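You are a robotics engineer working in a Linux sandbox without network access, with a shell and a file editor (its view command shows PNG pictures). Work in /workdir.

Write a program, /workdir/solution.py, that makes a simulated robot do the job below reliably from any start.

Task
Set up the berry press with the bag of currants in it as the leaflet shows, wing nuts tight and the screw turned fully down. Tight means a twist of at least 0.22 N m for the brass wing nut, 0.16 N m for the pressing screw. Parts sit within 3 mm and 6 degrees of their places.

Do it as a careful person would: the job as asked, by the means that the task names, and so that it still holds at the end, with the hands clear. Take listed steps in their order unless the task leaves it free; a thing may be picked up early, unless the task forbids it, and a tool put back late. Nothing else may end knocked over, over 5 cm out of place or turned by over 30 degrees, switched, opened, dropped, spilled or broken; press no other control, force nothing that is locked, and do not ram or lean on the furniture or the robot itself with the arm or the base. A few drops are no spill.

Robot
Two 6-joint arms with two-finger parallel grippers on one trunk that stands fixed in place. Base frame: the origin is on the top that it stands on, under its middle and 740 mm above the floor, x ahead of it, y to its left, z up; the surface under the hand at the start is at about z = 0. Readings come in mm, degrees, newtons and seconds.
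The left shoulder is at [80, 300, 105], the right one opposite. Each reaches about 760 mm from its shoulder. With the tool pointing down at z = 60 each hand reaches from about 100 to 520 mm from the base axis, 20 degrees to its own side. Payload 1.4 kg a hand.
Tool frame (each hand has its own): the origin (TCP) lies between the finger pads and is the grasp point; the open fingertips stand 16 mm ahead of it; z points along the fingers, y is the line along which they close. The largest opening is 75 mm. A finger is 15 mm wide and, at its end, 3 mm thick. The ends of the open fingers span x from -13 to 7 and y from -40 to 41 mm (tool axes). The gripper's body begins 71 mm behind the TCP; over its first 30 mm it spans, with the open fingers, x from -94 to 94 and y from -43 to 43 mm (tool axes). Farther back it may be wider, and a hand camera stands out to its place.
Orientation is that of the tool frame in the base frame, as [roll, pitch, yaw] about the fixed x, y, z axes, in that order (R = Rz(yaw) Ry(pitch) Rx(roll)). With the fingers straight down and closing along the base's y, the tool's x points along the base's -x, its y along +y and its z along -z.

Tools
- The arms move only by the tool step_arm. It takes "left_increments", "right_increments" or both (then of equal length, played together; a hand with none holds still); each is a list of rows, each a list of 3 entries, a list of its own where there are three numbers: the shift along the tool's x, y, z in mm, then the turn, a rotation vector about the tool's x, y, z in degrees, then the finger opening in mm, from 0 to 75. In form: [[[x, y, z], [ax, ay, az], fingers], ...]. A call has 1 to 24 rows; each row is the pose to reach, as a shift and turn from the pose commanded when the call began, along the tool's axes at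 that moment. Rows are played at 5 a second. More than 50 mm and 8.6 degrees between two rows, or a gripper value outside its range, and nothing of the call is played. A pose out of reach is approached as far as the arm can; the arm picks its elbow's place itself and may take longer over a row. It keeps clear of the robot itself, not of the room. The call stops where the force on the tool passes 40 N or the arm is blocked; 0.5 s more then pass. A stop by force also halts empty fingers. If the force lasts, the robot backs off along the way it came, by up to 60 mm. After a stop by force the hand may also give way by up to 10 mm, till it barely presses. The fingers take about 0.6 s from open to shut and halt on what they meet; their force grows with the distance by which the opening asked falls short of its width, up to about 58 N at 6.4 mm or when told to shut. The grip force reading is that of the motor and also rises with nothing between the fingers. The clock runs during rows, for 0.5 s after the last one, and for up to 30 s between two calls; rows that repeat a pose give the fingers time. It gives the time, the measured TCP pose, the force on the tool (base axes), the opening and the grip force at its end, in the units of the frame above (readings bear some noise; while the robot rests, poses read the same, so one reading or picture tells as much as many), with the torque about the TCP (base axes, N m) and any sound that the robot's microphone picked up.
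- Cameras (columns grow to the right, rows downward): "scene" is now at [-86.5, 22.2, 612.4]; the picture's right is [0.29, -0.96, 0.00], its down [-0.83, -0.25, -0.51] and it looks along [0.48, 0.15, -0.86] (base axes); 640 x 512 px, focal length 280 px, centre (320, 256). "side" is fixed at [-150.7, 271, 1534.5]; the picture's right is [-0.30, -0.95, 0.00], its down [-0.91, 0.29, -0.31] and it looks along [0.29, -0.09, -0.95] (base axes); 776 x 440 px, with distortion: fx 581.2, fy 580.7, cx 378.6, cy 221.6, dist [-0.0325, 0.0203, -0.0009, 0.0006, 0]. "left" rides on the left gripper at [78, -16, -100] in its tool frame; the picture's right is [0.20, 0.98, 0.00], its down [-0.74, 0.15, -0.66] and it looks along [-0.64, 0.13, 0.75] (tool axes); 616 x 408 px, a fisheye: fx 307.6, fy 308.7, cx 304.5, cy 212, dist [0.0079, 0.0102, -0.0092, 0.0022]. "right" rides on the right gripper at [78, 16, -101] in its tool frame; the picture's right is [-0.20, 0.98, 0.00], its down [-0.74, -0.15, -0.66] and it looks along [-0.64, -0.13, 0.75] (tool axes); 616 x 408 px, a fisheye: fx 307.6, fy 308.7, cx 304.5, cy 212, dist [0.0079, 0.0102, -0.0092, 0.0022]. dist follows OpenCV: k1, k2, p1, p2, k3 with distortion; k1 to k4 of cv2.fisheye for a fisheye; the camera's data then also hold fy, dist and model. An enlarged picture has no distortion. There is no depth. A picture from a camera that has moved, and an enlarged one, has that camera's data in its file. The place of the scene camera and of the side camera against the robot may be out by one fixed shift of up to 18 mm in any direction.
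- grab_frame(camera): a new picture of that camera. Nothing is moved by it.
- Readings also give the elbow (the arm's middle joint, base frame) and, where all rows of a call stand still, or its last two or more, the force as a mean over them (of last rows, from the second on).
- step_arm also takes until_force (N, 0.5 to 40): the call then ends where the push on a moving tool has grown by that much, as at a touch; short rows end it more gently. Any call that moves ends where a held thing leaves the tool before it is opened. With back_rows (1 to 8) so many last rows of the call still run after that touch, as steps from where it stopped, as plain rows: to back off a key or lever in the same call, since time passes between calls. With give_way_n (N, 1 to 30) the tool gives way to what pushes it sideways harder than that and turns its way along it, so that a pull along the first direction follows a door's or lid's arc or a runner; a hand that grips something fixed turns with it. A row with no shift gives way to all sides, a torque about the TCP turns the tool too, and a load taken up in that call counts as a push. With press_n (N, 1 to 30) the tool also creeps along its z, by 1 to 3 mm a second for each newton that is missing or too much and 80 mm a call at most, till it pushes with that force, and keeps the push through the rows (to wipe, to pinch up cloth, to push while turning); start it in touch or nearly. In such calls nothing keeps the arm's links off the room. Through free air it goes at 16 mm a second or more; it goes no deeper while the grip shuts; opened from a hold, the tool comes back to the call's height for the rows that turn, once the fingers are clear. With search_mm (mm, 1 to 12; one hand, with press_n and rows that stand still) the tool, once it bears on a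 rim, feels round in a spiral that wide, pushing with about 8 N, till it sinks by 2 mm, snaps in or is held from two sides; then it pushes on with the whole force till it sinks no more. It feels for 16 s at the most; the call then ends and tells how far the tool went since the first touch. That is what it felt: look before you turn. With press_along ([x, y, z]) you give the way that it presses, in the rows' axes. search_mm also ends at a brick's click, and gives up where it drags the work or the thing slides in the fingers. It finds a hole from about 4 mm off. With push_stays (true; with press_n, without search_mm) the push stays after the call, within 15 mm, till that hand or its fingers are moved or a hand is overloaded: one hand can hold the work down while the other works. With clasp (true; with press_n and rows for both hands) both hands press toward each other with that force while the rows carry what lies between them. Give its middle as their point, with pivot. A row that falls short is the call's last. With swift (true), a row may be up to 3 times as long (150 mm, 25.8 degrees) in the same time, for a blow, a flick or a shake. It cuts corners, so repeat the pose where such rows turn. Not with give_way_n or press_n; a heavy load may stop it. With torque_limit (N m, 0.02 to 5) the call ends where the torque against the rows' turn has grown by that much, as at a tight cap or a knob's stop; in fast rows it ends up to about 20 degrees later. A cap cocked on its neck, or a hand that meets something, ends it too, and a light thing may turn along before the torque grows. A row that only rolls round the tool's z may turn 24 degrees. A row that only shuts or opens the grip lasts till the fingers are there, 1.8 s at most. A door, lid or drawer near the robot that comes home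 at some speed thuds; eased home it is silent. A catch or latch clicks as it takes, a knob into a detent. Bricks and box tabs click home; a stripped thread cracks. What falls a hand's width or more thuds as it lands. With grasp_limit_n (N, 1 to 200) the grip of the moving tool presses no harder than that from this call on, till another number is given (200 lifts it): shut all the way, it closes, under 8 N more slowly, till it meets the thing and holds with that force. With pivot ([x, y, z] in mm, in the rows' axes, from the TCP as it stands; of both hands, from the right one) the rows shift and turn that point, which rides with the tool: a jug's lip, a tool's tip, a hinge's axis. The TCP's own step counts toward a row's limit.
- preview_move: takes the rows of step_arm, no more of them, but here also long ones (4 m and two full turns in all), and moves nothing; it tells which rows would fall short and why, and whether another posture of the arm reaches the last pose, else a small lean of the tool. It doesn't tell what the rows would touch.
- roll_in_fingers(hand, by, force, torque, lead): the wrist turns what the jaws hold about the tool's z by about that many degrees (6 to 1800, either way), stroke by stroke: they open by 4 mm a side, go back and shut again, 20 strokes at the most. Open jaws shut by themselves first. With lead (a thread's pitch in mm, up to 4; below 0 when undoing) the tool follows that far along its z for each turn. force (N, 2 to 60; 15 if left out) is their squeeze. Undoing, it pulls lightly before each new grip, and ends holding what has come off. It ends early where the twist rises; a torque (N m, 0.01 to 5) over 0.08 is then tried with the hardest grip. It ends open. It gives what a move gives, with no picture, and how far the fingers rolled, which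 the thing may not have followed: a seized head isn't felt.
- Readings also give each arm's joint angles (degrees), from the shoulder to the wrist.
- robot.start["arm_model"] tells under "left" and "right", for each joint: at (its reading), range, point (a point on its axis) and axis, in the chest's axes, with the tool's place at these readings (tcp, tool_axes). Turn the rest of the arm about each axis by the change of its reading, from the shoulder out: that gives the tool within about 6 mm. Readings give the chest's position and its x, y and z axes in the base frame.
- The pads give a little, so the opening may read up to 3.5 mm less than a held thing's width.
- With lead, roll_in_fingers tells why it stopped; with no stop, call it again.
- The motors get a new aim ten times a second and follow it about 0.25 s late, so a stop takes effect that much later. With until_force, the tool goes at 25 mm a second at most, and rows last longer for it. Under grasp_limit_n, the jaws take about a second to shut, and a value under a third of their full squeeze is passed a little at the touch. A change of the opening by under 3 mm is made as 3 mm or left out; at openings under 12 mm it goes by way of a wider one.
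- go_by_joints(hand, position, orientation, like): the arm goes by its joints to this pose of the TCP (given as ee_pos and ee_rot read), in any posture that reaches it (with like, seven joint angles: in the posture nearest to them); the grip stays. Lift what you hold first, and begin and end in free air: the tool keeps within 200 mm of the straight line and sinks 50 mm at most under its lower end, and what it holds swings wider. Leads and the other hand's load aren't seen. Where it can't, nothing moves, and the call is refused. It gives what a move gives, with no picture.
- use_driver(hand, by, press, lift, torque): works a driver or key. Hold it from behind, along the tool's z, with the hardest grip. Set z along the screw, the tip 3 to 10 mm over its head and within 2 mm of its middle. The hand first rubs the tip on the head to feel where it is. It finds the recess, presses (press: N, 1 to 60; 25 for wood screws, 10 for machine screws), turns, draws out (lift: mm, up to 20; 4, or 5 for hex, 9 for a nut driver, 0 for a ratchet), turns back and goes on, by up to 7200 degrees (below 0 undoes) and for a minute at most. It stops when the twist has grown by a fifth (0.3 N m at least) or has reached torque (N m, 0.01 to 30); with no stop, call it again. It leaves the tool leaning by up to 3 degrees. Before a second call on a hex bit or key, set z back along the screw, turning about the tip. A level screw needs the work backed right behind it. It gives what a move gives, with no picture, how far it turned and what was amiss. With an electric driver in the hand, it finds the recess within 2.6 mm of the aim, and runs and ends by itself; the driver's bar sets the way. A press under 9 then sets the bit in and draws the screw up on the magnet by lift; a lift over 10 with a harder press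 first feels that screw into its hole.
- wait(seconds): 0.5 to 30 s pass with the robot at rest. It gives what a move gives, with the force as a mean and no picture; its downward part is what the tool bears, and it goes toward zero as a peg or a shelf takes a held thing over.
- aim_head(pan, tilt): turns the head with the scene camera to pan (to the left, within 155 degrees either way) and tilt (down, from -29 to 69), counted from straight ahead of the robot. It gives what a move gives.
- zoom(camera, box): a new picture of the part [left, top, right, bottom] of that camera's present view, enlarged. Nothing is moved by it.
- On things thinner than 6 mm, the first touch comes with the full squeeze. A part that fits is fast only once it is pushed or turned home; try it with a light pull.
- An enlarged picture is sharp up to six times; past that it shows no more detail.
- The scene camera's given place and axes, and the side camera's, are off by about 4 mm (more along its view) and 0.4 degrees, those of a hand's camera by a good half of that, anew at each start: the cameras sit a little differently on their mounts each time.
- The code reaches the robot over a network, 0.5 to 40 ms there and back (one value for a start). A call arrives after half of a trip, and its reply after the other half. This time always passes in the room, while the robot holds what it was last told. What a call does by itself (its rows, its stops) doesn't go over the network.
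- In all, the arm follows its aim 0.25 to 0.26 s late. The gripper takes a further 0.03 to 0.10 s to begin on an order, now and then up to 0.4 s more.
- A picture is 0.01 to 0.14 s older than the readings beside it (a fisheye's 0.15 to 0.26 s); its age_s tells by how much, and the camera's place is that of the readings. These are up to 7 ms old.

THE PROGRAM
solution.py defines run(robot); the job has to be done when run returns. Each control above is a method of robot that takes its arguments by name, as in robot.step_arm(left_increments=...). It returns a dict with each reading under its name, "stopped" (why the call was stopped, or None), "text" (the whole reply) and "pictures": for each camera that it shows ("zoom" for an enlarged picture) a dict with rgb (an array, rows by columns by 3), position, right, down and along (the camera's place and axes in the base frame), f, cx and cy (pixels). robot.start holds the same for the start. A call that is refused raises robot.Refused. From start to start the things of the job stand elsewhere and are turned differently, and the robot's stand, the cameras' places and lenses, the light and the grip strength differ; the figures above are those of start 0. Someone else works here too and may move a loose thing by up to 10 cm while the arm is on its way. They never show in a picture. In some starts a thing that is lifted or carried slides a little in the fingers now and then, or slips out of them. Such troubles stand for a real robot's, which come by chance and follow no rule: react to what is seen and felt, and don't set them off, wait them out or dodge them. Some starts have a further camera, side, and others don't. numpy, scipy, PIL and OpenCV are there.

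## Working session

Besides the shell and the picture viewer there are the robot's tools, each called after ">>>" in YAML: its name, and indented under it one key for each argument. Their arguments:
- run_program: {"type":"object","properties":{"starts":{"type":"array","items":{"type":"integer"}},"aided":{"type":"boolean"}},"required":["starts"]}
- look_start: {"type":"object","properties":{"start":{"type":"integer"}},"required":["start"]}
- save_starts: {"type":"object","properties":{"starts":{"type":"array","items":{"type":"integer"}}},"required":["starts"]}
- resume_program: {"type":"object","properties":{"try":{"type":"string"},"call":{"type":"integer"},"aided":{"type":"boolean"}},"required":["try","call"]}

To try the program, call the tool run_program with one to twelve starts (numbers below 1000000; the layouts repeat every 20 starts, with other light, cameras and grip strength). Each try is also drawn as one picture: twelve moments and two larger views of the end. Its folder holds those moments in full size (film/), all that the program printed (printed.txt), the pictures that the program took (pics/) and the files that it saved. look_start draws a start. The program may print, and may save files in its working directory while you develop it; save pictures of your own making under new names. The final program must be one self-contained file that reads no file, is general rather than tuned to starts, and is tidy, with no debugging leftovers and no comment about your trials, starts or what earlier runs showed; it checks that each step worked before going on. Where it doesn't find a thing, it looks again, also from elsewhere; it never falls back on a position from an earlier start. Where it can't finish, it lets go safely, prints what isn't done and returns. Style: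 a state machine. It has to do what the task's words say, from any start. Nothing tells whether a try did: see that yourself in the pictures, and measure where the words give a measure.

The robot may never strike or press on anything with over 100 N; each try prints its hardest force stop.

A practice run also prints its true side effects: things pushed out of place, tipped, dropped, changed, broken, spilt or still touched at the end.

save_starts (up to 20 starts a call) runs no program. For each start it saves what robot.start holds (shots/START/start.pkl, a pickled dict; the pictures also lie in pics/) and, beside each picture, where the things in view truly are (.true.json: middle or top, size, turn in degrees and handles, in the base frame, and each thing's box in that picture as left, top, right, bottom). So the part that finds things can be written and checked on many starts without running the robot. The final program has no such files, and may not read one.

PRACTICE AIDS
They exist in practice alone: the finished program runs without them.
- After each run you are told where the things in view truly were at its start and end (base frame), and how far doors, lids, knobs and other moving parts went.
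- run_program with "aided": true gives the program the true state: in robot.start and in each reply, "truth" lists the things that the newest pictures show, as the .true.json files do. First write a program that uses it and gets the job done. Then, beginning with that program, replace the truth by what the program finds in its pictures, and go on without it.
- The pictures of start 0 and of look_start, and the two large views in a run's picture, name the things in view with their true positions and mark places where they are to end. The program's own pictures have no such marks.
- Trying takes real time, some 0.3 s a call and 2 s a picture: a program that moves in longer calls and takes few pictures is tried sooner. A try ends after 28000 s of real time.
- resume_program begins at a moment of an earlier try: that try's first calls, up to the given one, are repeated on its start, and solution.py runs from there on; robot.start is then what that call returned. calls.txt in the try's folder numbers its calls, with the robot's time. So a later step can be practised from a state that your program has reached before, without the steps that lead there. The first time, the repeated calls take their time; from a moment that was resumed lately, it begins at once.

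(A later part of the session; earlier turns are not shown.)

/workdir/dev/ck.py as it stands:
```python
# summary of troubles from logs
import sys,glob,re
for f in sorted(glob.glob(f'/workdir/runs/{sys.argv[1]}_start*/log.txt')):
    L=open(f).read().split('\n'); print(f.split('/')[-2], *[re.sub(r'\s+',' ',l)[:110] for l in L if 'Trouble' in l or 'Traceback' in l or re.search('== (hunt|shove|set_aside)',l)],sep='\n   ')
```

View /workdir/m.png

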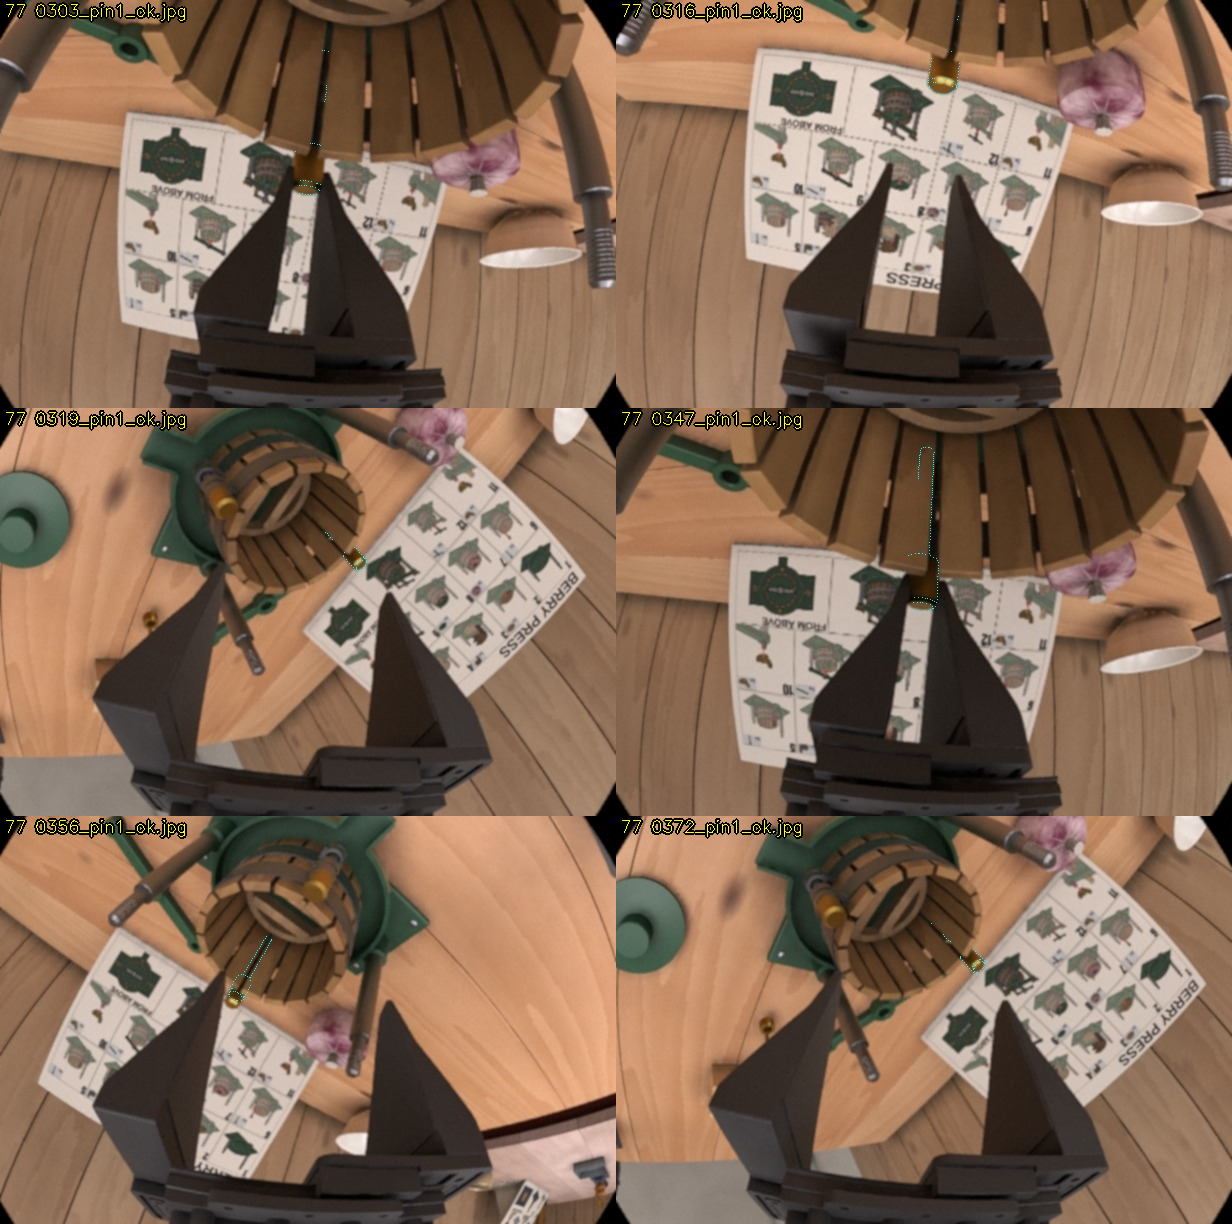

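```bash
cd /workdir/dev && python3 ck.py 041; grep -n "LUG\|PIN_" src/b_shapes.py | head -20
```

```text
041_start75
   [128 210] == hunt | left half half 1 wall 263
   [757 1171] !! Trouble there is no clear way for the right arm
   [759 1172] == set_aside | screw screw wall 1414
041_start76
   [304 360] == hunt | bag bag wall 551
   [596 814] !! Trouble the right hand does not get to the nut
041_start77
   [348 381] !! Trouble the pin does not go into its place
   [363 395] !! Trouble the fingers shut to 0 mm, not on the pin
   [367 404] == hunt | back pin pin 1 wall 656
041_start79
041_start80
   [222 284] !! Trouble the bag has slipped out of the fingers
   [223 286] == hunt | bag bag wall 420
041_start81
   [679 1033] !! Trouble the left hand does not get to the screw
   [699 1058] !! Trouble the left hand does not get to the screw
   [703 1067] == hunt | screw screw wall 1255
84:LUG_SPACING, TOP_LUG, STAVE = 71.7, 79.2, 22.26
85:GRID_HEIGHT, HALF_HEIGHT, PIN_SHAFT, YOKE_EYE, YOKE_HUB = 16, 90, 62.6, 14, 18
87:PIN_HOLES, SCREW_HOLE = shift([28, -28], -38, HOLDER_FLOOR), shift(0, 29, HOLDER_FLOOR)
116:            solids += [tube(5.2, 7.9, lug, lug + 9.1, shift(0, side * LUG_SPACING), 16),
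122:    return [lathe([(0, 0), (3.5, 0), (3.5, PIN_SHAFT), (7.4, PIN_SHAFT), (7.4, 80.5), (6, 82), (0, 82)])]
154:             for radius, hole in ((8.5, SCREW_HOLE), (4.35, PIN_HOLES[0]), (4.35, PIN_HOLES[1]))]
225:    "pin": Kind(Shape(pin_solids()), "steel", 0, (turn(X, 86.4),), head=PIN_SHAFT),
```

```bash
cd /workdir/dev && cat src/f_rig.py
```

```text
# ---------------------------------------------------------------------------------- the robot

ROW_SHIFT, ROW_TURN, ROWS_PER_CALL, ROWS_PER_SECOND = 48, 8.3, 24, 5


class Rig:
    """The robot's controls. It keeps each tool's commanded pose, its aim, and gives the readings to the belief."""

    def __init__(self, robot, belief):
        self.robot, self.belief = robot, belief
        self.reply, self.read, self.gap = None, {}, {}
        self.asked_gap = dict.fromkeys(SIDE, WIDE_OPEN)
        self.take(robot.start)
        self.aim = dict(self.read)
        self.view = Picture("scene", robot.start["pictures"]["scene"])

    def take(self, reply):
        self.reply = reply
        for hand in SIDE:
            pose = shift(*reply[hand + "_ee_pos"])
            pose[:3, :3] = Rotation.from_euler("xyz", reply[hand + "_ee_rot"], degrees=True).as_matrix()
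            self.read[hand], self.gap[hand] = pose, reply[hand + "_finger_gap"]
            joints = solve(shoulder(hand), pose)
            if np.isfinite(joints).all():
                self.belief.moved(hand, joints)
        return reply

    def force(self, hand):
        return np.array(self.reply[hand + "_ft_force"])

    def play(self, hand, ends, limits=(ROW_SHIFT, ROW_TURN), **options):
        """Command tool poses, given as the readings would give them. Returns why it stopped, or None."""
        if not np.isfinite(ends).all():
            raise Trouble("a pose is out of reach")
        poses = [self.aim[hand]]
        for end in ends:
            step = untwist(inv(poses[-1]) @ end)
            count = int((norm(step.reshape(2, 3)) / limits).max()) + 1
            poses += list(poses[-1] @ twist(np.linspace(0, 1, count + 1)[1:, None] * step))
        for first in range(1, len(poses), ROWS_PER_CALL):
            some = np.array(poses[first:first + ROWS_PER_CALL])
            steps = untwist(inv(self.aim[hand]) @ some).tolist()
            rows = [[step[:3], step[3:], float(self.asked_gap[hand])] for step in steps]
            try:
                self.take(self.robot.step_arm(**{hand + "_increments": rows}, **options))
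            except self.robot.Refused as refusal:
                raise Trouble(f"a move was refused: {refusal}") from refusal
            lost = self.reply["stopped"] or "out of reach" in self.reply["text"]
            self.aim[hand] = self.read[hand] if lost else some[-1]
            if self.reply["stopped"]:
                return self.reply["stopped"]
        return None

    def travel(self, hand, waypoints, strides):
        """Move through free air along straight lines in joint space, by so many mm a row."""
        self.aim[hand], poses = self.read[hand], []
        for (start, end), stride in zip(itertools.pairwise([self.belief.joints[hand], *waypoints]), strides):
            fine = links(shoulder(hand), np.linspace(start, end, 60))[-1]
            moves = untwist(inv(fine[:-1]) @ fine[1:])
            sizes = np.maximum(norm(moves[:, :3]) / stride, norm(moves[:, 3:]) / min(ROW_TURN, stride / 3))
            rows = np.r_[0, np.cumsum(sizes + 1e-9)]
            shares = np.interp(np.linspace(0, rows[-1], int(1.05 * rows[-1]) + 2)[1:], rows, np.linspace(0, 1, 60))
            poses += list(links(shoulder(hand), start + shares[:, None] * (end - start))[-1])
        stopped = self.play(hand, poses + poses[-1:])
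        if stopped:
            raise Trouble(f"the {hand} arm was stopped: {stopped}")
        self.settle(hand)

    def go(self, hand, joints, above_all=False):
        """Move to these joint readings by a way that is clear for the arm and for what it holds."""
        held = self.belief.held_by(hand)
        load = apply(self.belief.relative(held, hand), kind_of(held).shape.cloud(7)) if held else None
        gap = self.gap[hand] if held else self.asked_gap[hand]
        route = joint_room(joints) > 0 and Room(self.belief, hand, above_all=above_all).route(joints, gap, load)
        if not route:
            raise Trouble(f"there is no clear way for the {hand} arm")
        out, across, back = route
        strides = [13] * len(out) + [30 if held else ROW_SHIFT] * len(across) + [13] * len(back)
        self.travel(hand, out + across + back, strides)

    def parked(self, hand):
        return norm(self.belief.joints[hand] - park_joints(hand)) < 10

    def park(self, hand):
        if not self.parked(hand):
            self.go(hand, park_joints(hand), True)

    def readings_for(self, hand, tools):
        return links(shoulder(hand), self.belief.joints_for(hand, tools))[-1]

    def offset(self, hand):
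        """Where the tool truly is, less where it is read to be."""
        return self.belief.pose(hand)[:3, 3] - self.read[hand][:3, 3]

    def settle(self, hand, trust=0.45):
        """In free air, where the tool rests shows where its command aims, but for the scatter of friction."""
        error = untwist(inv(self.aim[hand]) @ self.read[hand])
        self.aim[hand] = self.aim[hand] @ twist(np.interp(norm(error[:3]), (1, 4), (trust, 0.85)) * error)

    def line(self, hand, ends, speed, **options):
        """Move the aim in straight lines to one pose or several. Returns why it stopped, or None."""
        return self.play(hand, np.reshape(ends, (-1, 4, 4)).repeat(2, 0), (speed / ROWS_PER_SECOND, 5), **options)

    def glide(self, hand, tool, speed=60, hop=0):
        """Bring the tool to a pose close by, through free air.

        Coming down on it from a hop leaves the joints' friction as it is on the further way down.
        """
        stopped = self.line(hand, self.readings_for(hand, shift(z=[hop, 0] if hop else [0]) @ tool), speed)
        if stopped:
            raise Trouble(f"the {hand} arm was stopped: {stopped}")
        self.settle(hand, 0.85 if hop else 0.55)

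    def nudge(self, hand, offset, speed=30, **options):
        """Shift the aim, whatever the tool touches. Returns why it stopped, or None."""
        return self.line(hand, shift(*offset) @ self.aim[hand], speed, **options)

    def feel(self, hand):
        """Bear down on the rim that the load stands on, and feel round for the hole."""
        self.relax(hand)
        self.play(hand, [self.aim[hand]] * 4, press_n=6, search_mm=3, press_along=(-self.aim[hand][2, :3]).tolist())
        self.aim[hand] = self.read[hand]

    def relax(self, hand):
        """Stop pushing: take the aim back to where the tool is."""
        if norm(self.aim[hand][:3, 3] - self.read[hand][:3, 3]) > 1.5:
            self.line(hand, self.read[hand], 30)

    def grip(self, hand, gap, rows=1, **options):
        self.asked_gap[hand] = gap
        self.play(hand, [self.aim[hand]] * rows, **options)
        return self.gap[hand]

    def pause(self, seconds):
        self.take(self.robot.wait(seconds=seconds))

    def picture(self, camera):
        return Picture(camera, self.robot.grab_frame(camera=camera)["pictures"][camera])

    def close_up(self, point, radius):
        """An enlarged picture of the scene camera round a point. The head turns there if need be."""
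        def frame():
            centre = apply(inv(self.belief.eye(self.view)), [point])[0]
            pixels = self.view.project(centre + radius * np.vstack([np.eye(3), -np.eye(3)]))
            return pixels.min(0), pixels.max(0)

        if not self.view.shows(np.array(frame()), 0).all():
            ray = np.array(point) - (0, 0, self.view.stated[2, 3])
            pan, tilt = np.degrees([np.arctan2(ray[1], ray[0] + 80), np.arctan2(-ray[2], norm(ray[:2]) + 80)])
            self.take(self.robot.aim_head(pan=float(pan), tilt=float(min(tilt, 66))))
            self.view = self.picture("scene")
        low, high = frame()
        size = self.view.size * np.clip(((high - low) / self.view.size).max(), 1 / 6, 1)
        corner = np.clip((low + high - size) / 2, 0, self.view.size - size)
        reply = self.robot.zoom(camera="scene", box=[*corner.tolist(), *(corner + size).tolist()])
        return Picture("scene", reply["pictures"]["zoom"])
```

```bash
cd /workdir/dev && sed -n 108,124p src/b_shapes.py; echo ---75; W=200 ./lg 041_start75 746 775 "tint|see . press" ; echo ---76; W=200 ./lg 041_start76 584 606 "tint|see . press"; echo ---81; W=200 ./lg 041_start81 666 716 "tint|see . press"
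```

```text
    return [tube(42.7, 51.4, 0, GRID_HEIGHT, sides=48)] + slats


def half_solids():
    solids = [box((53, 59.4), (-9.6, 9.6), (0, HALF_HEIGHT), turn(Z, STAVE * (k - 3.5))) for k in range(8)]
    for band in (24, 60.1):
        solids.append(tube(60, 61.7, band, band + 19.1, sides=24, arc=(-88.8, 88.8)))
        for side, lug in ((-1, band - 0.2), (1, band + 10)):
            solids += [tube(5.2, 7.9, lug, lug + 9.1, shift(0, side * LUG_SPACING), 16),
                       box((5.9, 8.8), (side * 60, side * 69.7), (lug + 0.1, lug + 9))]
    return solids


def pin_solids():
    return [lathe([(0, 0), (3.5, 0), (3.5, PIN_SHAFT), (7.4, PIN_SHAFT), (7.4, 80.5), (6, 82), (0, 82)])]


---75
[746 1160] >r 1r 0.0 0.0 0.0 g28 @ 127.5 86.5 34.9 F -1.4 -1.6 -1.6 M 0.04 0.00 -0.04 gap 28.1 0.0 
[747 1161] >r 5r -2.6 1.3 -41.5 | -0.1 -0.0 0.1 g28 @ 128.1 86.7 74.5 F -0.3 -0.1 -1.4 M 0.03 0.00 -0.01 gap 28.1 0.1 
[748 1161] see r screw OK q0.65 v0.71 inn -1.0 0.2 -1.8 1.9 0.1 0.5 | at 165.8 143.2 7.6
[748 1161] == plan | screw screw wall 1398
[748 1161] == approach | screw screw right lean 32 w13.4 cost 5.1 final True wall 1398
[749 1165] >r 15r -30.8 10.5 -0.5 | -24.5 -28.4 -86.9 g29 @ 157.7 97.6 76.7 F 0.0 0.8 0.3 M -0.03 -0.01 -0.06 gap 28.1 0.0 
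[750 1165] see r screw OK q0.64 v1.00 inn 1.8 0.1 -2.0 0.9 0.9 1.1 | at 164.4 145.1 7.3
[750 1165] == grasp | screw screw wall 1402
[751 1167] >r 5r -1.3 3.5 24.2 | 1.1 0.6 0.0 g29 @ 155.3 113.6 59.1 F -0.7 -4.6 -0.5 M 0.01 0.01 0.03 gap 28.1 0.1 
[752 1167] see r screw OK q0.60 v0.99 inn 0.4 -0.3 -0.9 0.2 -0.1 -0.3 | at 164.1 145.7 7.3
[753 1168] >r 5r 1.7 1.5 19.3 | -0.4 0.3 0.4 g29 @ 155.2 122.0 42.0 F -0.5 -2.0 1.8 M -0.05 0.02 0.01 gap 28.1 0.0 
[754 1168] see r screw OK q0.62 v1.01 inn 0.8 -0.3 0.4 -0.2 -0.4 -0.5 | at 163.6 145.6 7.4
[755 1170] >r 3r 0.0 0.0 0.0 g0 grasp_limit_n=60 @ 154.8 122.5 42.1 F -0.9 -4.0 0.1 M 0.07 0.01 0.03 gap 13.7 53.1 
[756 1171] >r 4r -13.9 -1.9 -20.7 g0 @ 154.5 121.8 62.4 F 0.2 0.2 -5.3 M 0.13 -0.02 -0.03 gap 13.7 52.7 
[757 1171] see r screw OK q0.80 v0.90 inn -1.3 -0.1 0.3 0.2 0.4 -2.7 | at 164.8 144.8 27.4
[757 1171] == carry | screw screw wall 1411
[757 1171] !! Trouble there is no clear way for the right arm
[757 1171] == recover | screw screw wall 1411
[758 1171] see r screw OK q0.81 v0.90 inn -0.3 0.0 -0.1 0.1 0.1 -0.0 | at 165.0 144.8 27.3
[759 1172] >r 4r -8.3 -1.2 -12.4 g0 @ 154.9 121.9 77.4 F 0.3 0.0 -3.5 M 0.10 -0.02 0.03 gap 13.7 53.3 
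[759 1172] == set_aside | screw screw wall 1414
[759 1172] == carry | screw screw wall 1414
[760 1174] >r 7r 21.7 -155.8 13.4 | 16.3 2.3 24.3 g0 @ 310.4 115.6 70.0 F -1.5 -2.5 -2.0 M 0.09 -0.05 0.05 gap 13.7 53.0 
[761 1174] see r screw OK q0.85 v0.90 inn 0.2 0.1 -0.5 -2.5 -0.1 -2.4 | at 339.8 136.7 37.3
[761 1174] == set_down | screw screw wall 1417
[762 1176] >r 7r 15.1 2.2 23.0 g0 until_force=16 @ 310.2 114.8 42.0 F -0.3 0.2 -1.0 M -0.02 -0.02 0.00 gap 13.7 53.3 
[763 1176] see r screw OK q0.74 v0.88 inn 0.6 0.1 0.2 -0.2 -0.1 -0.2 | at 339.2 135.2 9.2
[763 1176] == release | screw screw wall 1421
[764 1177] >r 1r 0.0 -0.0 -0.0 g29 @ 311.7 116.5 42.5 F -0.3 0.5 0.7 M -0.06 0.00 -0.03 gap 29.6 0.0 
[765 1179] >r 5r -4.4 -1.6 -39.8 | -0.1 -0.1 0.1 g29 @ 303.6 103.2 77.2 F 1.2 1.6 -0.6 M 0.04 -0.01 0.00 gap 29.6 0.0 
[766 1179] see r screw OK q0.62 v1.02 inn 0.7 0.4 1.7 -0.5 0.3 0.8 | at 339.7 136.1 6.7
[766 1179] == plan | screw screw wall 1424
[766 1179] == approach | screw screw right lean 32 w13.4 cost 6.7 final True wall 1425
[767 1180] >r 2r 5.5 -0.2 -1.5 | -0.9 0.5 1.4 g29 @ 302.1 97.6 75.8 F 2.0 4.5 0.4 M 0.03 -0.05 -0.01 gap 29.6 0.0 
[768 1180] see r screw OK q0.62 v1.00 inn -0.3 -0.2 0.2 -0.2 0.0 -0.1 | at 340.0 135.7 6.8
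[768 1180] == grasp | screw screw wall 1427
[769 1182] >r 4r 1.8 0.6 22.0 | -0.2 -0.3 0.1 g29 @ 304.8 105.3 58.8 F -1.4 -1.9 0.8 M -0.04 0.00 0.02 gap 29.6 0.0 
[770 1182] see r screw OK q0.62 v1.00 inn 0.7 0.3 0.1 -0.1 -0.3 -0.3 | at 339.4 135.9 6.7
[771 1183] >r 5r 1.1 0.1 21.2 | -0.4 -0.2 -0.0 g29 @ 311.2 113.5 39.0 F -1.3 -0.8 1.1 M -0.03 -0.05 0.01 gap 29.6 0.1 
[772 1183] see r screw OK q0.64 v1.00 inn -0.1 -0.3 0.2 -0.2 -0.2 -0.3 | at 339.4 135.8 6.9
[773 1184] >r 2r -0.9 0.1 -0.5 | -0.3 -0.1 -0.2 g29 @ 312.1 115.0 40.4 F -2.4 -3.3 0.1 M 0.00 0.01 -0.05 gap 29.6 0.1 
[774 1184] see r screw OK q0.65 v1.00 inn -0.3 0.1 0.0 -0.1 -0.3 -0.2 | at 339.4 135.8 6.9
[775 1186] >r 3r -0.0 -0.0 0.0 g0 grasp_limit_n=60 @ 311.9 115.2 40.3 F -0.8 -0.9 0.5 M -0.06 0.00 -0.03 gap 13.7 52.5 
---76
[584 805] see r nut 1 OK q0.63 v1.02 inn -0.6 -0.8 0.3 1.2 -1.1 0.7 | at 172.3 -101.7 0.2
[584 805] == plan | right nut nut 1 wall 1044
[584 805] == approach | right nut nut 1 right lean 32 w21 cost 1.9 final True wall 1045
[585 808] >r 10r 17.7 -2.0 2.8 | -3.6 -33.9 2.4 g39 @ 173.2 -124.6 61.2 F 1.3 2.4 1.7 M -0.01 0.05 0.02 gap 38.6 0.0 right hand out of reach, approached as far as the arm can: row 9 (row 9: the arm wo
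[586 808] see r nut 1 OK q0.75 v1.01 inn -0.3 0.9 0.2 -1.9 0.2 -0.8 | at 171.5 -101.5 0.3
[586 808] == grasp | right nut nut 1 wall 1048
[587 810] >r 5r 8.0 2.6 24.7 | 0.2 -1.9 0.5 g39 @ 171.7 -118.9 36.3 F 1.1 -1.1 1.1 M -0.03 0.02 0.05 gap 38.6 0.3 
[588 810] see r nut 1 OK q0.70 v1.01 inn 0.0 0.0 -0.5 -0.6 0.7 0.6 | at 171.5 -101.5 0.1
[589 811] >r 5r 4.2 -0.5 18.5 | 0.3 0.3 -0.2 g39 @ 174.7 -117.0 24.6 F -1.7 0.8 0.7 M -0.05 0.04 0.03 gap 38.6 0.1 right hand out of reach, approached as far as the arm can: row 4 (row 4: the arm woul
[590 811] see r nut 1 OK q0.75 v0.97 inn 0.0 -1.1 -0.3 -0.8 0.6 -0.2 | at 171.9 -101.8 0.1
[591 812] >r 3r 1.0 -0.4 7.2 | 0.5 0.5 -0.4 g39 @ 174.7 -117.0 24.6 F -1.1 0.1 1.1 M -0.03 0.02 -0.05 gap 38.6 0.1 right hand out of reach, approached as far as the arm can: row 1 (row 1: the arm woul
[592 812] see r nut 1 OK q0.73 v0.99 inn -0.1 -0.1 0.0 -0.6 0.2 -0.2 | at 171.9 -101.8 0.1
[593 813] >r 3r 1.0 -0.4 7.1 | 0.7 0.5 -0.5 g39 @ 174.7 -117.0 24.5 F -0.6 0.0 1.8 M -0.07 0.05 -0.03 gap 38.6 0.1 right hand out of reach, approached as far as the arm can: row 1 (row 1: the arm woul
[594 813] see r nut 1 OK q0.73 v1.00 inn 0.3 -0.1 -0.1 -0.3 0.0 -0.0 | at 172.0 -101.8 0.1
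[595 814] >r 3r 0.9 -0.5 7.1 | 0.7 0.5 -0.5 g39 @ 174.7 -117.1 24.5 F -0.8 0.1 1.0 M -0.03 0.05 -0.02 gap 38.6 0.0 right hand out of reach, approached as far as the arm can: row 1 (row 1: the arm woul
[596 814] see r nut 1 OK q0.73 v1.00 inn 0.2 -0.1 -0.2 -0.4 0.0 -0.2 | at 172.0 -101.8 0.1
[596 814] !! Trouble the right hand does not get to the nut
[596 814] == recover | right nut nut 1 wall 1057
[597 814] >r 1r -0.0 0.0 -0.0 g59 @ 174.5 -117.3 23.6 F -1.1 -0.8 0.6 M -0.05 -0.01 -0.01 gap 58.8 0.0 
[598 816] >r 4r -7.6 0.2 -12.9 g59 @ 175.2 -116.1 38.2 F 0.1 -1.5 -2.2 M 0.07 -0.01 0.00 gap 58.8 0.0 
[599 821] >r 24r 467.8 -171.0 -452.7 | 87.7 -4.4 126.9 g59 @ -39.8 -734.3 185.8 F -0.7 -1.6 2.4 M 0.07 -0.05 0.06 gap 58.8 0.1 
[600 823] >r 5r 14.4 -174.8 -3.7 | 16.8 -1.5 19.7 g59 @ -213.9 -693.9 181.0 F 3.0 5.3 -2.5 M -0.08 0.02 0.05 gap 58.8 0.0 
[601 823] see s nut 1 OK q0.78 v1.00 inn 1.3 1.9 3.3 0.3 0.6 -0.1 | at 172.3 -100.2 0.1
[601 823] == plan | right nut nut 1 wall 1064
[601 823] == approach | right nut nut 1 left lean 40 w21 cost 2.8 final True wall 1065
[602 829] >l 24r 570.3 -322.6 -520.8 | 117.9 -19.5 114.0 g39 @ 487.4 247.9 212.7 F 3.2 1.2 1.7 M -0.02 0.02 0.01 gap 39.4 0.1 
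[603 833] >l 17r 63.5 -473.6 4.0 | 66.5 0.1 48.2 g39 @ 183.6 -83.7 64.4 F -2.2 2.0 -0.3 M 0.02 -0.04 0.04 gap 39.4 0.0 
[604 833] see l nut 1 OK q0.80 v1.03 inn 0.2 -1.1 -0.6 0.5 -0.8 0.6 | at 171.6 -99.5 -0.0
[604 833] == grasp | right nut nut 1 wall 1072
[605 835] >l 5r 7.0 -1.1 24.2 | -0.1 -0.1 -0.1 g39 @ 175.0 -94.3 42.3 F 0.0 0.5 2.5 M 0.01 0.08 -0.04 gap 39.4 0.0 
[606 835] see l nut 1 OK q0.74 v1.01 inn 2.2 -2.0 -0.7 0.1 -0.2 -0.4 | at 170.1 -99.7 -0.2
---81
[666 1021] >r 16r -44.0 -561.8 -259.9 | 40.8 -25.0 27.8 g29 @ -213.7 -695.4 174.6 F -2.4 -3.8 0.5 M 0.00 -0.06 -0.01 gap 29.8 0.1 
[666 1021] == approach | screw screw left lean 40 w13.4 cost 5.3 final True wall 1218
[667 1026] >l 24r 566.6 -7.7 -364.5 | 87.4 12.0 108.5 g29 @ 175.5 151.1 96.2 F -0.8 0.2 -1.1 M -0.03 -0.01 0.04 gap 29.8 0.0 
[668 1028] >l 5r 41.1 -1.8 10.6 | 2.3 -1.0 16.8 g29 @ 145.2 152.9 64.6 F 0.0 -0.4 1.0 M 0.01 0.04 -0.02 gap 29.8 0.1 
[669 1028] see l screw OK q0.74 v1.03 inn 3.8 1.9 -1.8 -0.3 0.8 1.4 | at 213.7 128.5 5.3
[669 1028] == grasp | screw screw wall 1223
[670 1029] >l 5r 0.4 5.5 24.7 | 1.1 -0.3 -0.0 g29 @ 162.0 151.6 45.3 F -0.4 -0.6 1.3 M 0.02 -0.03 0.02 gap 29.8 0.1 
[671 1029] see l screw OK q0.69 v0.98 inn 0.1 -0.0 -0.4 0.0 0.1 0.3 | at 213.9 128.5 5.3
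[672 1031] >l 5r 0.7 -0.9 18.3 | 0.2 0.1 0.2 g29 @ 164.6 149.5 38.2 F 0.3 0.2 0.8 M 0.04 0.00 0.01 gap 29.8 0.0 left hand out of reach, approached as far as the arm can: row 3 (row 3: the arm would me
[673 1031] see l screw OK q0.65 v1.00 inn 0.2 0.7 0.2 -0.1 -0.1 0.0 | at 213.9 128.6 5.2
[674 1032] >l 3r -0.1 -0.9 11.0 | 0.2 0.1 -0.0 g29 @ 164.6 149.6 38.1 F 0.6 -0.6 1.6 M 0.07 0.01 0.03 gap 29.8 0.0 left hand out of reach, approached as far as the arm can: row 1 (row 1: the arm would
[675 1032] see l screw OK q0.67 v1.00 inn 0.1 -0.6 0.1 -0.4 -0.2 -0.1 | at 213.9 128.7 5.3
[676 1032] >l 3r -0.3 -1.0 10.7 | 0.3 -0.1 -0.1 g29 @ 164.6 149.6 38.1 F 0.1 -0.2 1.1 M 0.06 -0.02 0.06 gap 29.8 0.0 left hand out of reach, approached as far as the arm can: row 1 (row 1: the arm wou
[677 1032] see l screw OK q0.67 v1.01 inn 0.1 -0.2 0.1 -0.2 -0.2 -0.0 | at 213.9 128.7 5.4
[678 1033] >l 3r -0.4 -0.9 10.5 | 0.2 -0.1 -0.2 g29 @ 164.6 149.6 38.1 F -0.1 -0.5 1.1 M 0.05 -0.01 0.02 gap 29.8 0.1 left hand out of reach, approached as far as the arm can: row 1 (row 1: the arm wo
[679 1033] see l screw OK q0.68 v1.01 inn 0.0 -0.2 -0.0 -0.3 -0.1 -0.0 | at 213.9 128.7 5.4
[679 1033] !! Trouble the left hand does not get to the screw
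[679 1033] == recover | screw screw wall 1230
[680 1034] >l 1r 0.0 0.0 0.0 g50 @ 164.1 149.4 37.8 F 0.1 0.1 -0.1 M 0.01 -0.01 0.03 gap 49.6 0.0 
[681 1036] >l 4r -9.1 -0.2 -11.9 g50 @ 165.7 147.5 53.2 F 0.6 -0.9 0.1 M -0.04 -0.01 0.04 gap 49.6 0.1 
[682 1041] >l 24r 290.6 403.2 -393.6 | -85.0 -3.6 -107.9 g50 @ -42.9 731.3 185.2 F 0.6 -6.1 -3.3 M -0.01 0.06 0.08 gap 49.6 0.0 
[683 1043] >l 5r -12.2 178.2 9.5 | -12.2 -1.0 -12.5 g50 @ -216.9 692.8 182.2 F 0.4 -1.0 -0.5 M 0.01 0.02 0.04 gap 49.6 0.0 
[686 1045] see s screw OK q0.66 v0.98 inn 1.2 5.6 -1.7 -0.3 -1.3 -0.9 | at 213.9 128.9 4.7
[686 1045] == plan | screw screw wall 1237
[686 1045] == approach | screw screw left lean 40 w13.4 cost 6.8 final True wall 1237
[687 1051] >l 24r 564.4 -10.3 -363.0 | 88.2 12.9 107.3 g29 @ 173.9 153.8 95.8 F 0.8 -0.2 0.9 M 0.06 0.00 -0.05 gap 29.8 0.0 
[688 1052] >l 5r 40.8 -1.5 11.1 | 2.5 -0.8 16.6 g29 @ 144.7 155.3 62.8 F 0.6 0.8 1.8 M 0.00 0.05 -0.01 gap 29.8 0.2 
[689 1052] see l screw OK q0.73 v1.00 inn 1.0 0.3 -0.1 -0.0 1.3 0.1 | at 213.9 129.0 4.6
[689 1052] == grasp | screw screw wall 1242
[690 1054] >l 5r -1.6 3.7 24.0 | 0.3 -0.3 1.1 g29 @ 162.0 151.2 44.7 F -1.5 -0.7 1.5 M 0.05 -0.04 0.01 gap 29.8 0.1 
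[691 1054] see l screw OK q0.67 v1.00 inn 0.4 0.1 -1.0 0.1 0.0 0.1 | at 214.6 129.0 4.6
[692 1055] >l 5r 0.4 -0.3 18.5 | 0.2 0.1 -0.1 g29 @ 164.2 149.4 39.4 F -1.8 -1.1 0.5 M 0.03 -0.01 0.05 gap 29.8 0.0 left hand out of reach, approached as far as the arm can: row 3 (row 3: the arm woul
[693 1055] see l screw OK q0.69 v1.01 inn -0.2 -0.4 0.5 -0.0 -0.1 0.2 | at 214.4 129.0 4.7
[694 1056] >l 3r -0.1 -0.6 11.9 | 0.4 0.2 -0.4 g29 @ 164.2 149.4 39.3 F -1.8 -0.6 1.3 M 0.04 -0.01 0.06 gap 29.8 0.1 left hand out of reach, approached as far as the arm can: row 1 (row 1: the arm wou
[695 1056] see l screw OK q0.71 v1.00 inn -0.1 -0.2 0.1 -0.1 -0.1 0.1 | at 214.4 129.1 4.7
[696 1057] >l 3r -0.2 -0.6 11.8 | 0.4 0.1 -0.5 g29 @ 164.2 149.4 39.3 F -0.2 -0.7 0.6 M 0.02 -0.01 0.04 gap 29.8 0.0 left hand out of reach, approached as far as the arm can: row 1 (row 1: the arm wou
[697 1057] see l screw OK q0.69 v1.00 inn -0.1 -0.1 0.1 -0.1 -0.0 0.0 | at 214.4 129.1 4.7
[698 1058] >l 3r -0.2 -0.6 11.7 | 0.4 0.1 -0.5 g29 @ 164.2 149.4 39.2 F -1.2 -0.4 0.8 M 0.07 0.01 0.02 gap 29.8 0.0 left hand out of reach, approached as far as the arm can: row 1 (row 1: the arm woul
[699 1058] see l screw OK q0.68 v1.00 inn 0.0 -0.1 0.2 -0.1 -0.0 0.1 | at 214.3 129.1 4.7
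[699 1058] !! Trouble the left hand does not get to the screw
[699 1058] == recover | screw screw wall 1251
[700 1059] >l 1r 0.0 0.0 0.0 g50 @ 164.3 149.4 39.0 F 0.3 -2.2 2.0 M 0.09 0.00 -0.04 gap 49.6 0.0 
[701 1060] >l 4r -9.1 -0.1 -11.9 g50 @ 164.9 147.9 54.0 F 0.9 0.8 -1.5 M -0.01 -0.02 0.01 gap 49.6 0.1 
[702 1066] >l 24r 287.6 403.2 -394.4 | -85.3 -3.5 -107.6 g50 @ -39.3 732.9 186.7 F 0.8 -4.7 -2.6 M 0.05 -0.05 0.05 gap 49.6 0.1 
[703 1067] >l 5r -12.2 178.1 9.9 | -12.1 -1.0 -12.5 g50 @ -215.4 692.8 182.0 F 2.7 -4.1 -3.0 M 0.01 0.03 0.04 gap 49.6 0.1 
[703 1067] == hunt | screw screw wall 1255
[703 1067] == search | screw screw wall 1255
[704 1067] sift 0.57 q0.96 t86 178 149 10 | 0.57L q0.91 t86 178 149 10 | 0.57L q0.91 t86 173 147 20 | 0.34L q0.67 t86 112 183 20
[704 1067] discover s screw 177.5 151.0 0.0 FOUND 175.9 149.6 10.0 tilt 86 1s
[705 1074] >l 24r 516.6 5.6 -375.4 | 37.0 40.2 90.2 g50 @ 145.7 169.4 135.3 F 1.5 -1.2 1.8 M -0.03 -0.03 0.00 gap 49.6 0.1 
[706 1075] >l 1r -0.0 -0.0 0.0 g75 @ 145.0 169.6 134.5 F 0.1 -1.2 0.4 M 0.02 0.00 -0.02 gap 74.7 0.0 
[707 1075] see l screw OK q0.82 v1.02 inn -2.1 -3.5 -0.1 0.4 -0.2 0.2 | at 213.4 129.9 6.7
[708 1080] >l 24r -15.0 -17.4 -7.9 | 21.1 17.3 -177.8 g75 @ 166.3 161.5 144.4 F -1.4 1.0 -0.5 M -0.04 0.04 0.04 gap 74.7 0.1 
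[709 1081] >l 1r 0.0 -0.0 0.0 g75 @ 166.4 161.5 144.4 F -0.7 1.1 -1.2 M -0.02 0.04 0.04 gap 74.7 0.1 
[710 1081] see l screw OK q0.81 v0.98 inn 1.4 -3.6 -0.1 0.8 0.0 0.1 | at 212.9 129.5 6.7
[710 1081] == audit | screw screw wall 1265
[711 1083] >l 7r -34.5 259.0 -0.7 | -10.0 2.5 -39.8 g75 @ 255.5 -68.9 225.9 F -1.4 5.5 -4.7 M 0.01 0.01 0.01 gap 74.7 0.2 
[712 1083] see l half 2 OK q0.66 v0.77 inn -0.1 -1.0 -0.3 -0.0 0.5 0.1 | press 1.2 0.6 35.8 0.2 -0.4 91.1
[712 1083] see l pin 2 OK q0.72 v0.21 inn -0.6 -0.4 -0.6 0.5 0.3 0.0 | press -71.3 -0.7 52.9 0.4 0.3 44.8
[712 1083] see l half 1 OK q0.71 v0.26 inn -0.7 0.2 -0.5 0.0 0.4 0.2 | press 0.6 0.7 36.1 0.0 -0.2 -89.2
[712 1083] see l pin 1 OK q0.81 v0.52 inn 1.3 -0.6 -1.4 1.0 -0.0 0.7 | press 71.3 1.1 53.0 0.1 0.9 -0.1
[712 1083] == plan | screw screw wall 1268
[712 1083] == approach | screw screw left lean 0 w13.4 cost 8.0 final False wall 1269
[713 1087] >l 13r 187.5 -202.5 47.0 | 22.9 30.1 -76.8 g29 @ 179.1 145.7 62.1 F 1.2 -1.7 0.9 M 0.05 0.00 0.00 gap 29.1 0.1 
[714 1087] see l screw OK q0.61 v1.00 inn 0.1 1.4 0.1 0.4 0.1 0.1 | at 212.7 129.5 6.7
[714 1087] == grasp | screw screw wall 1272
[715 1089] >l 4r -0.3 -2.6 23.7 | 0.4 0.2 0.4 g29 @ 176.8 143.6 38.5 F 0.1 1.0 1.6 M 0.02 -0.04 -0.01 gap 29.1 0.1 
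[716 1089] see l screw OK q0.59 v1.00 inn -0.5 0.3 0.0 0.1 0.1 -0.1 | at 212.5 129.1 6.7
```

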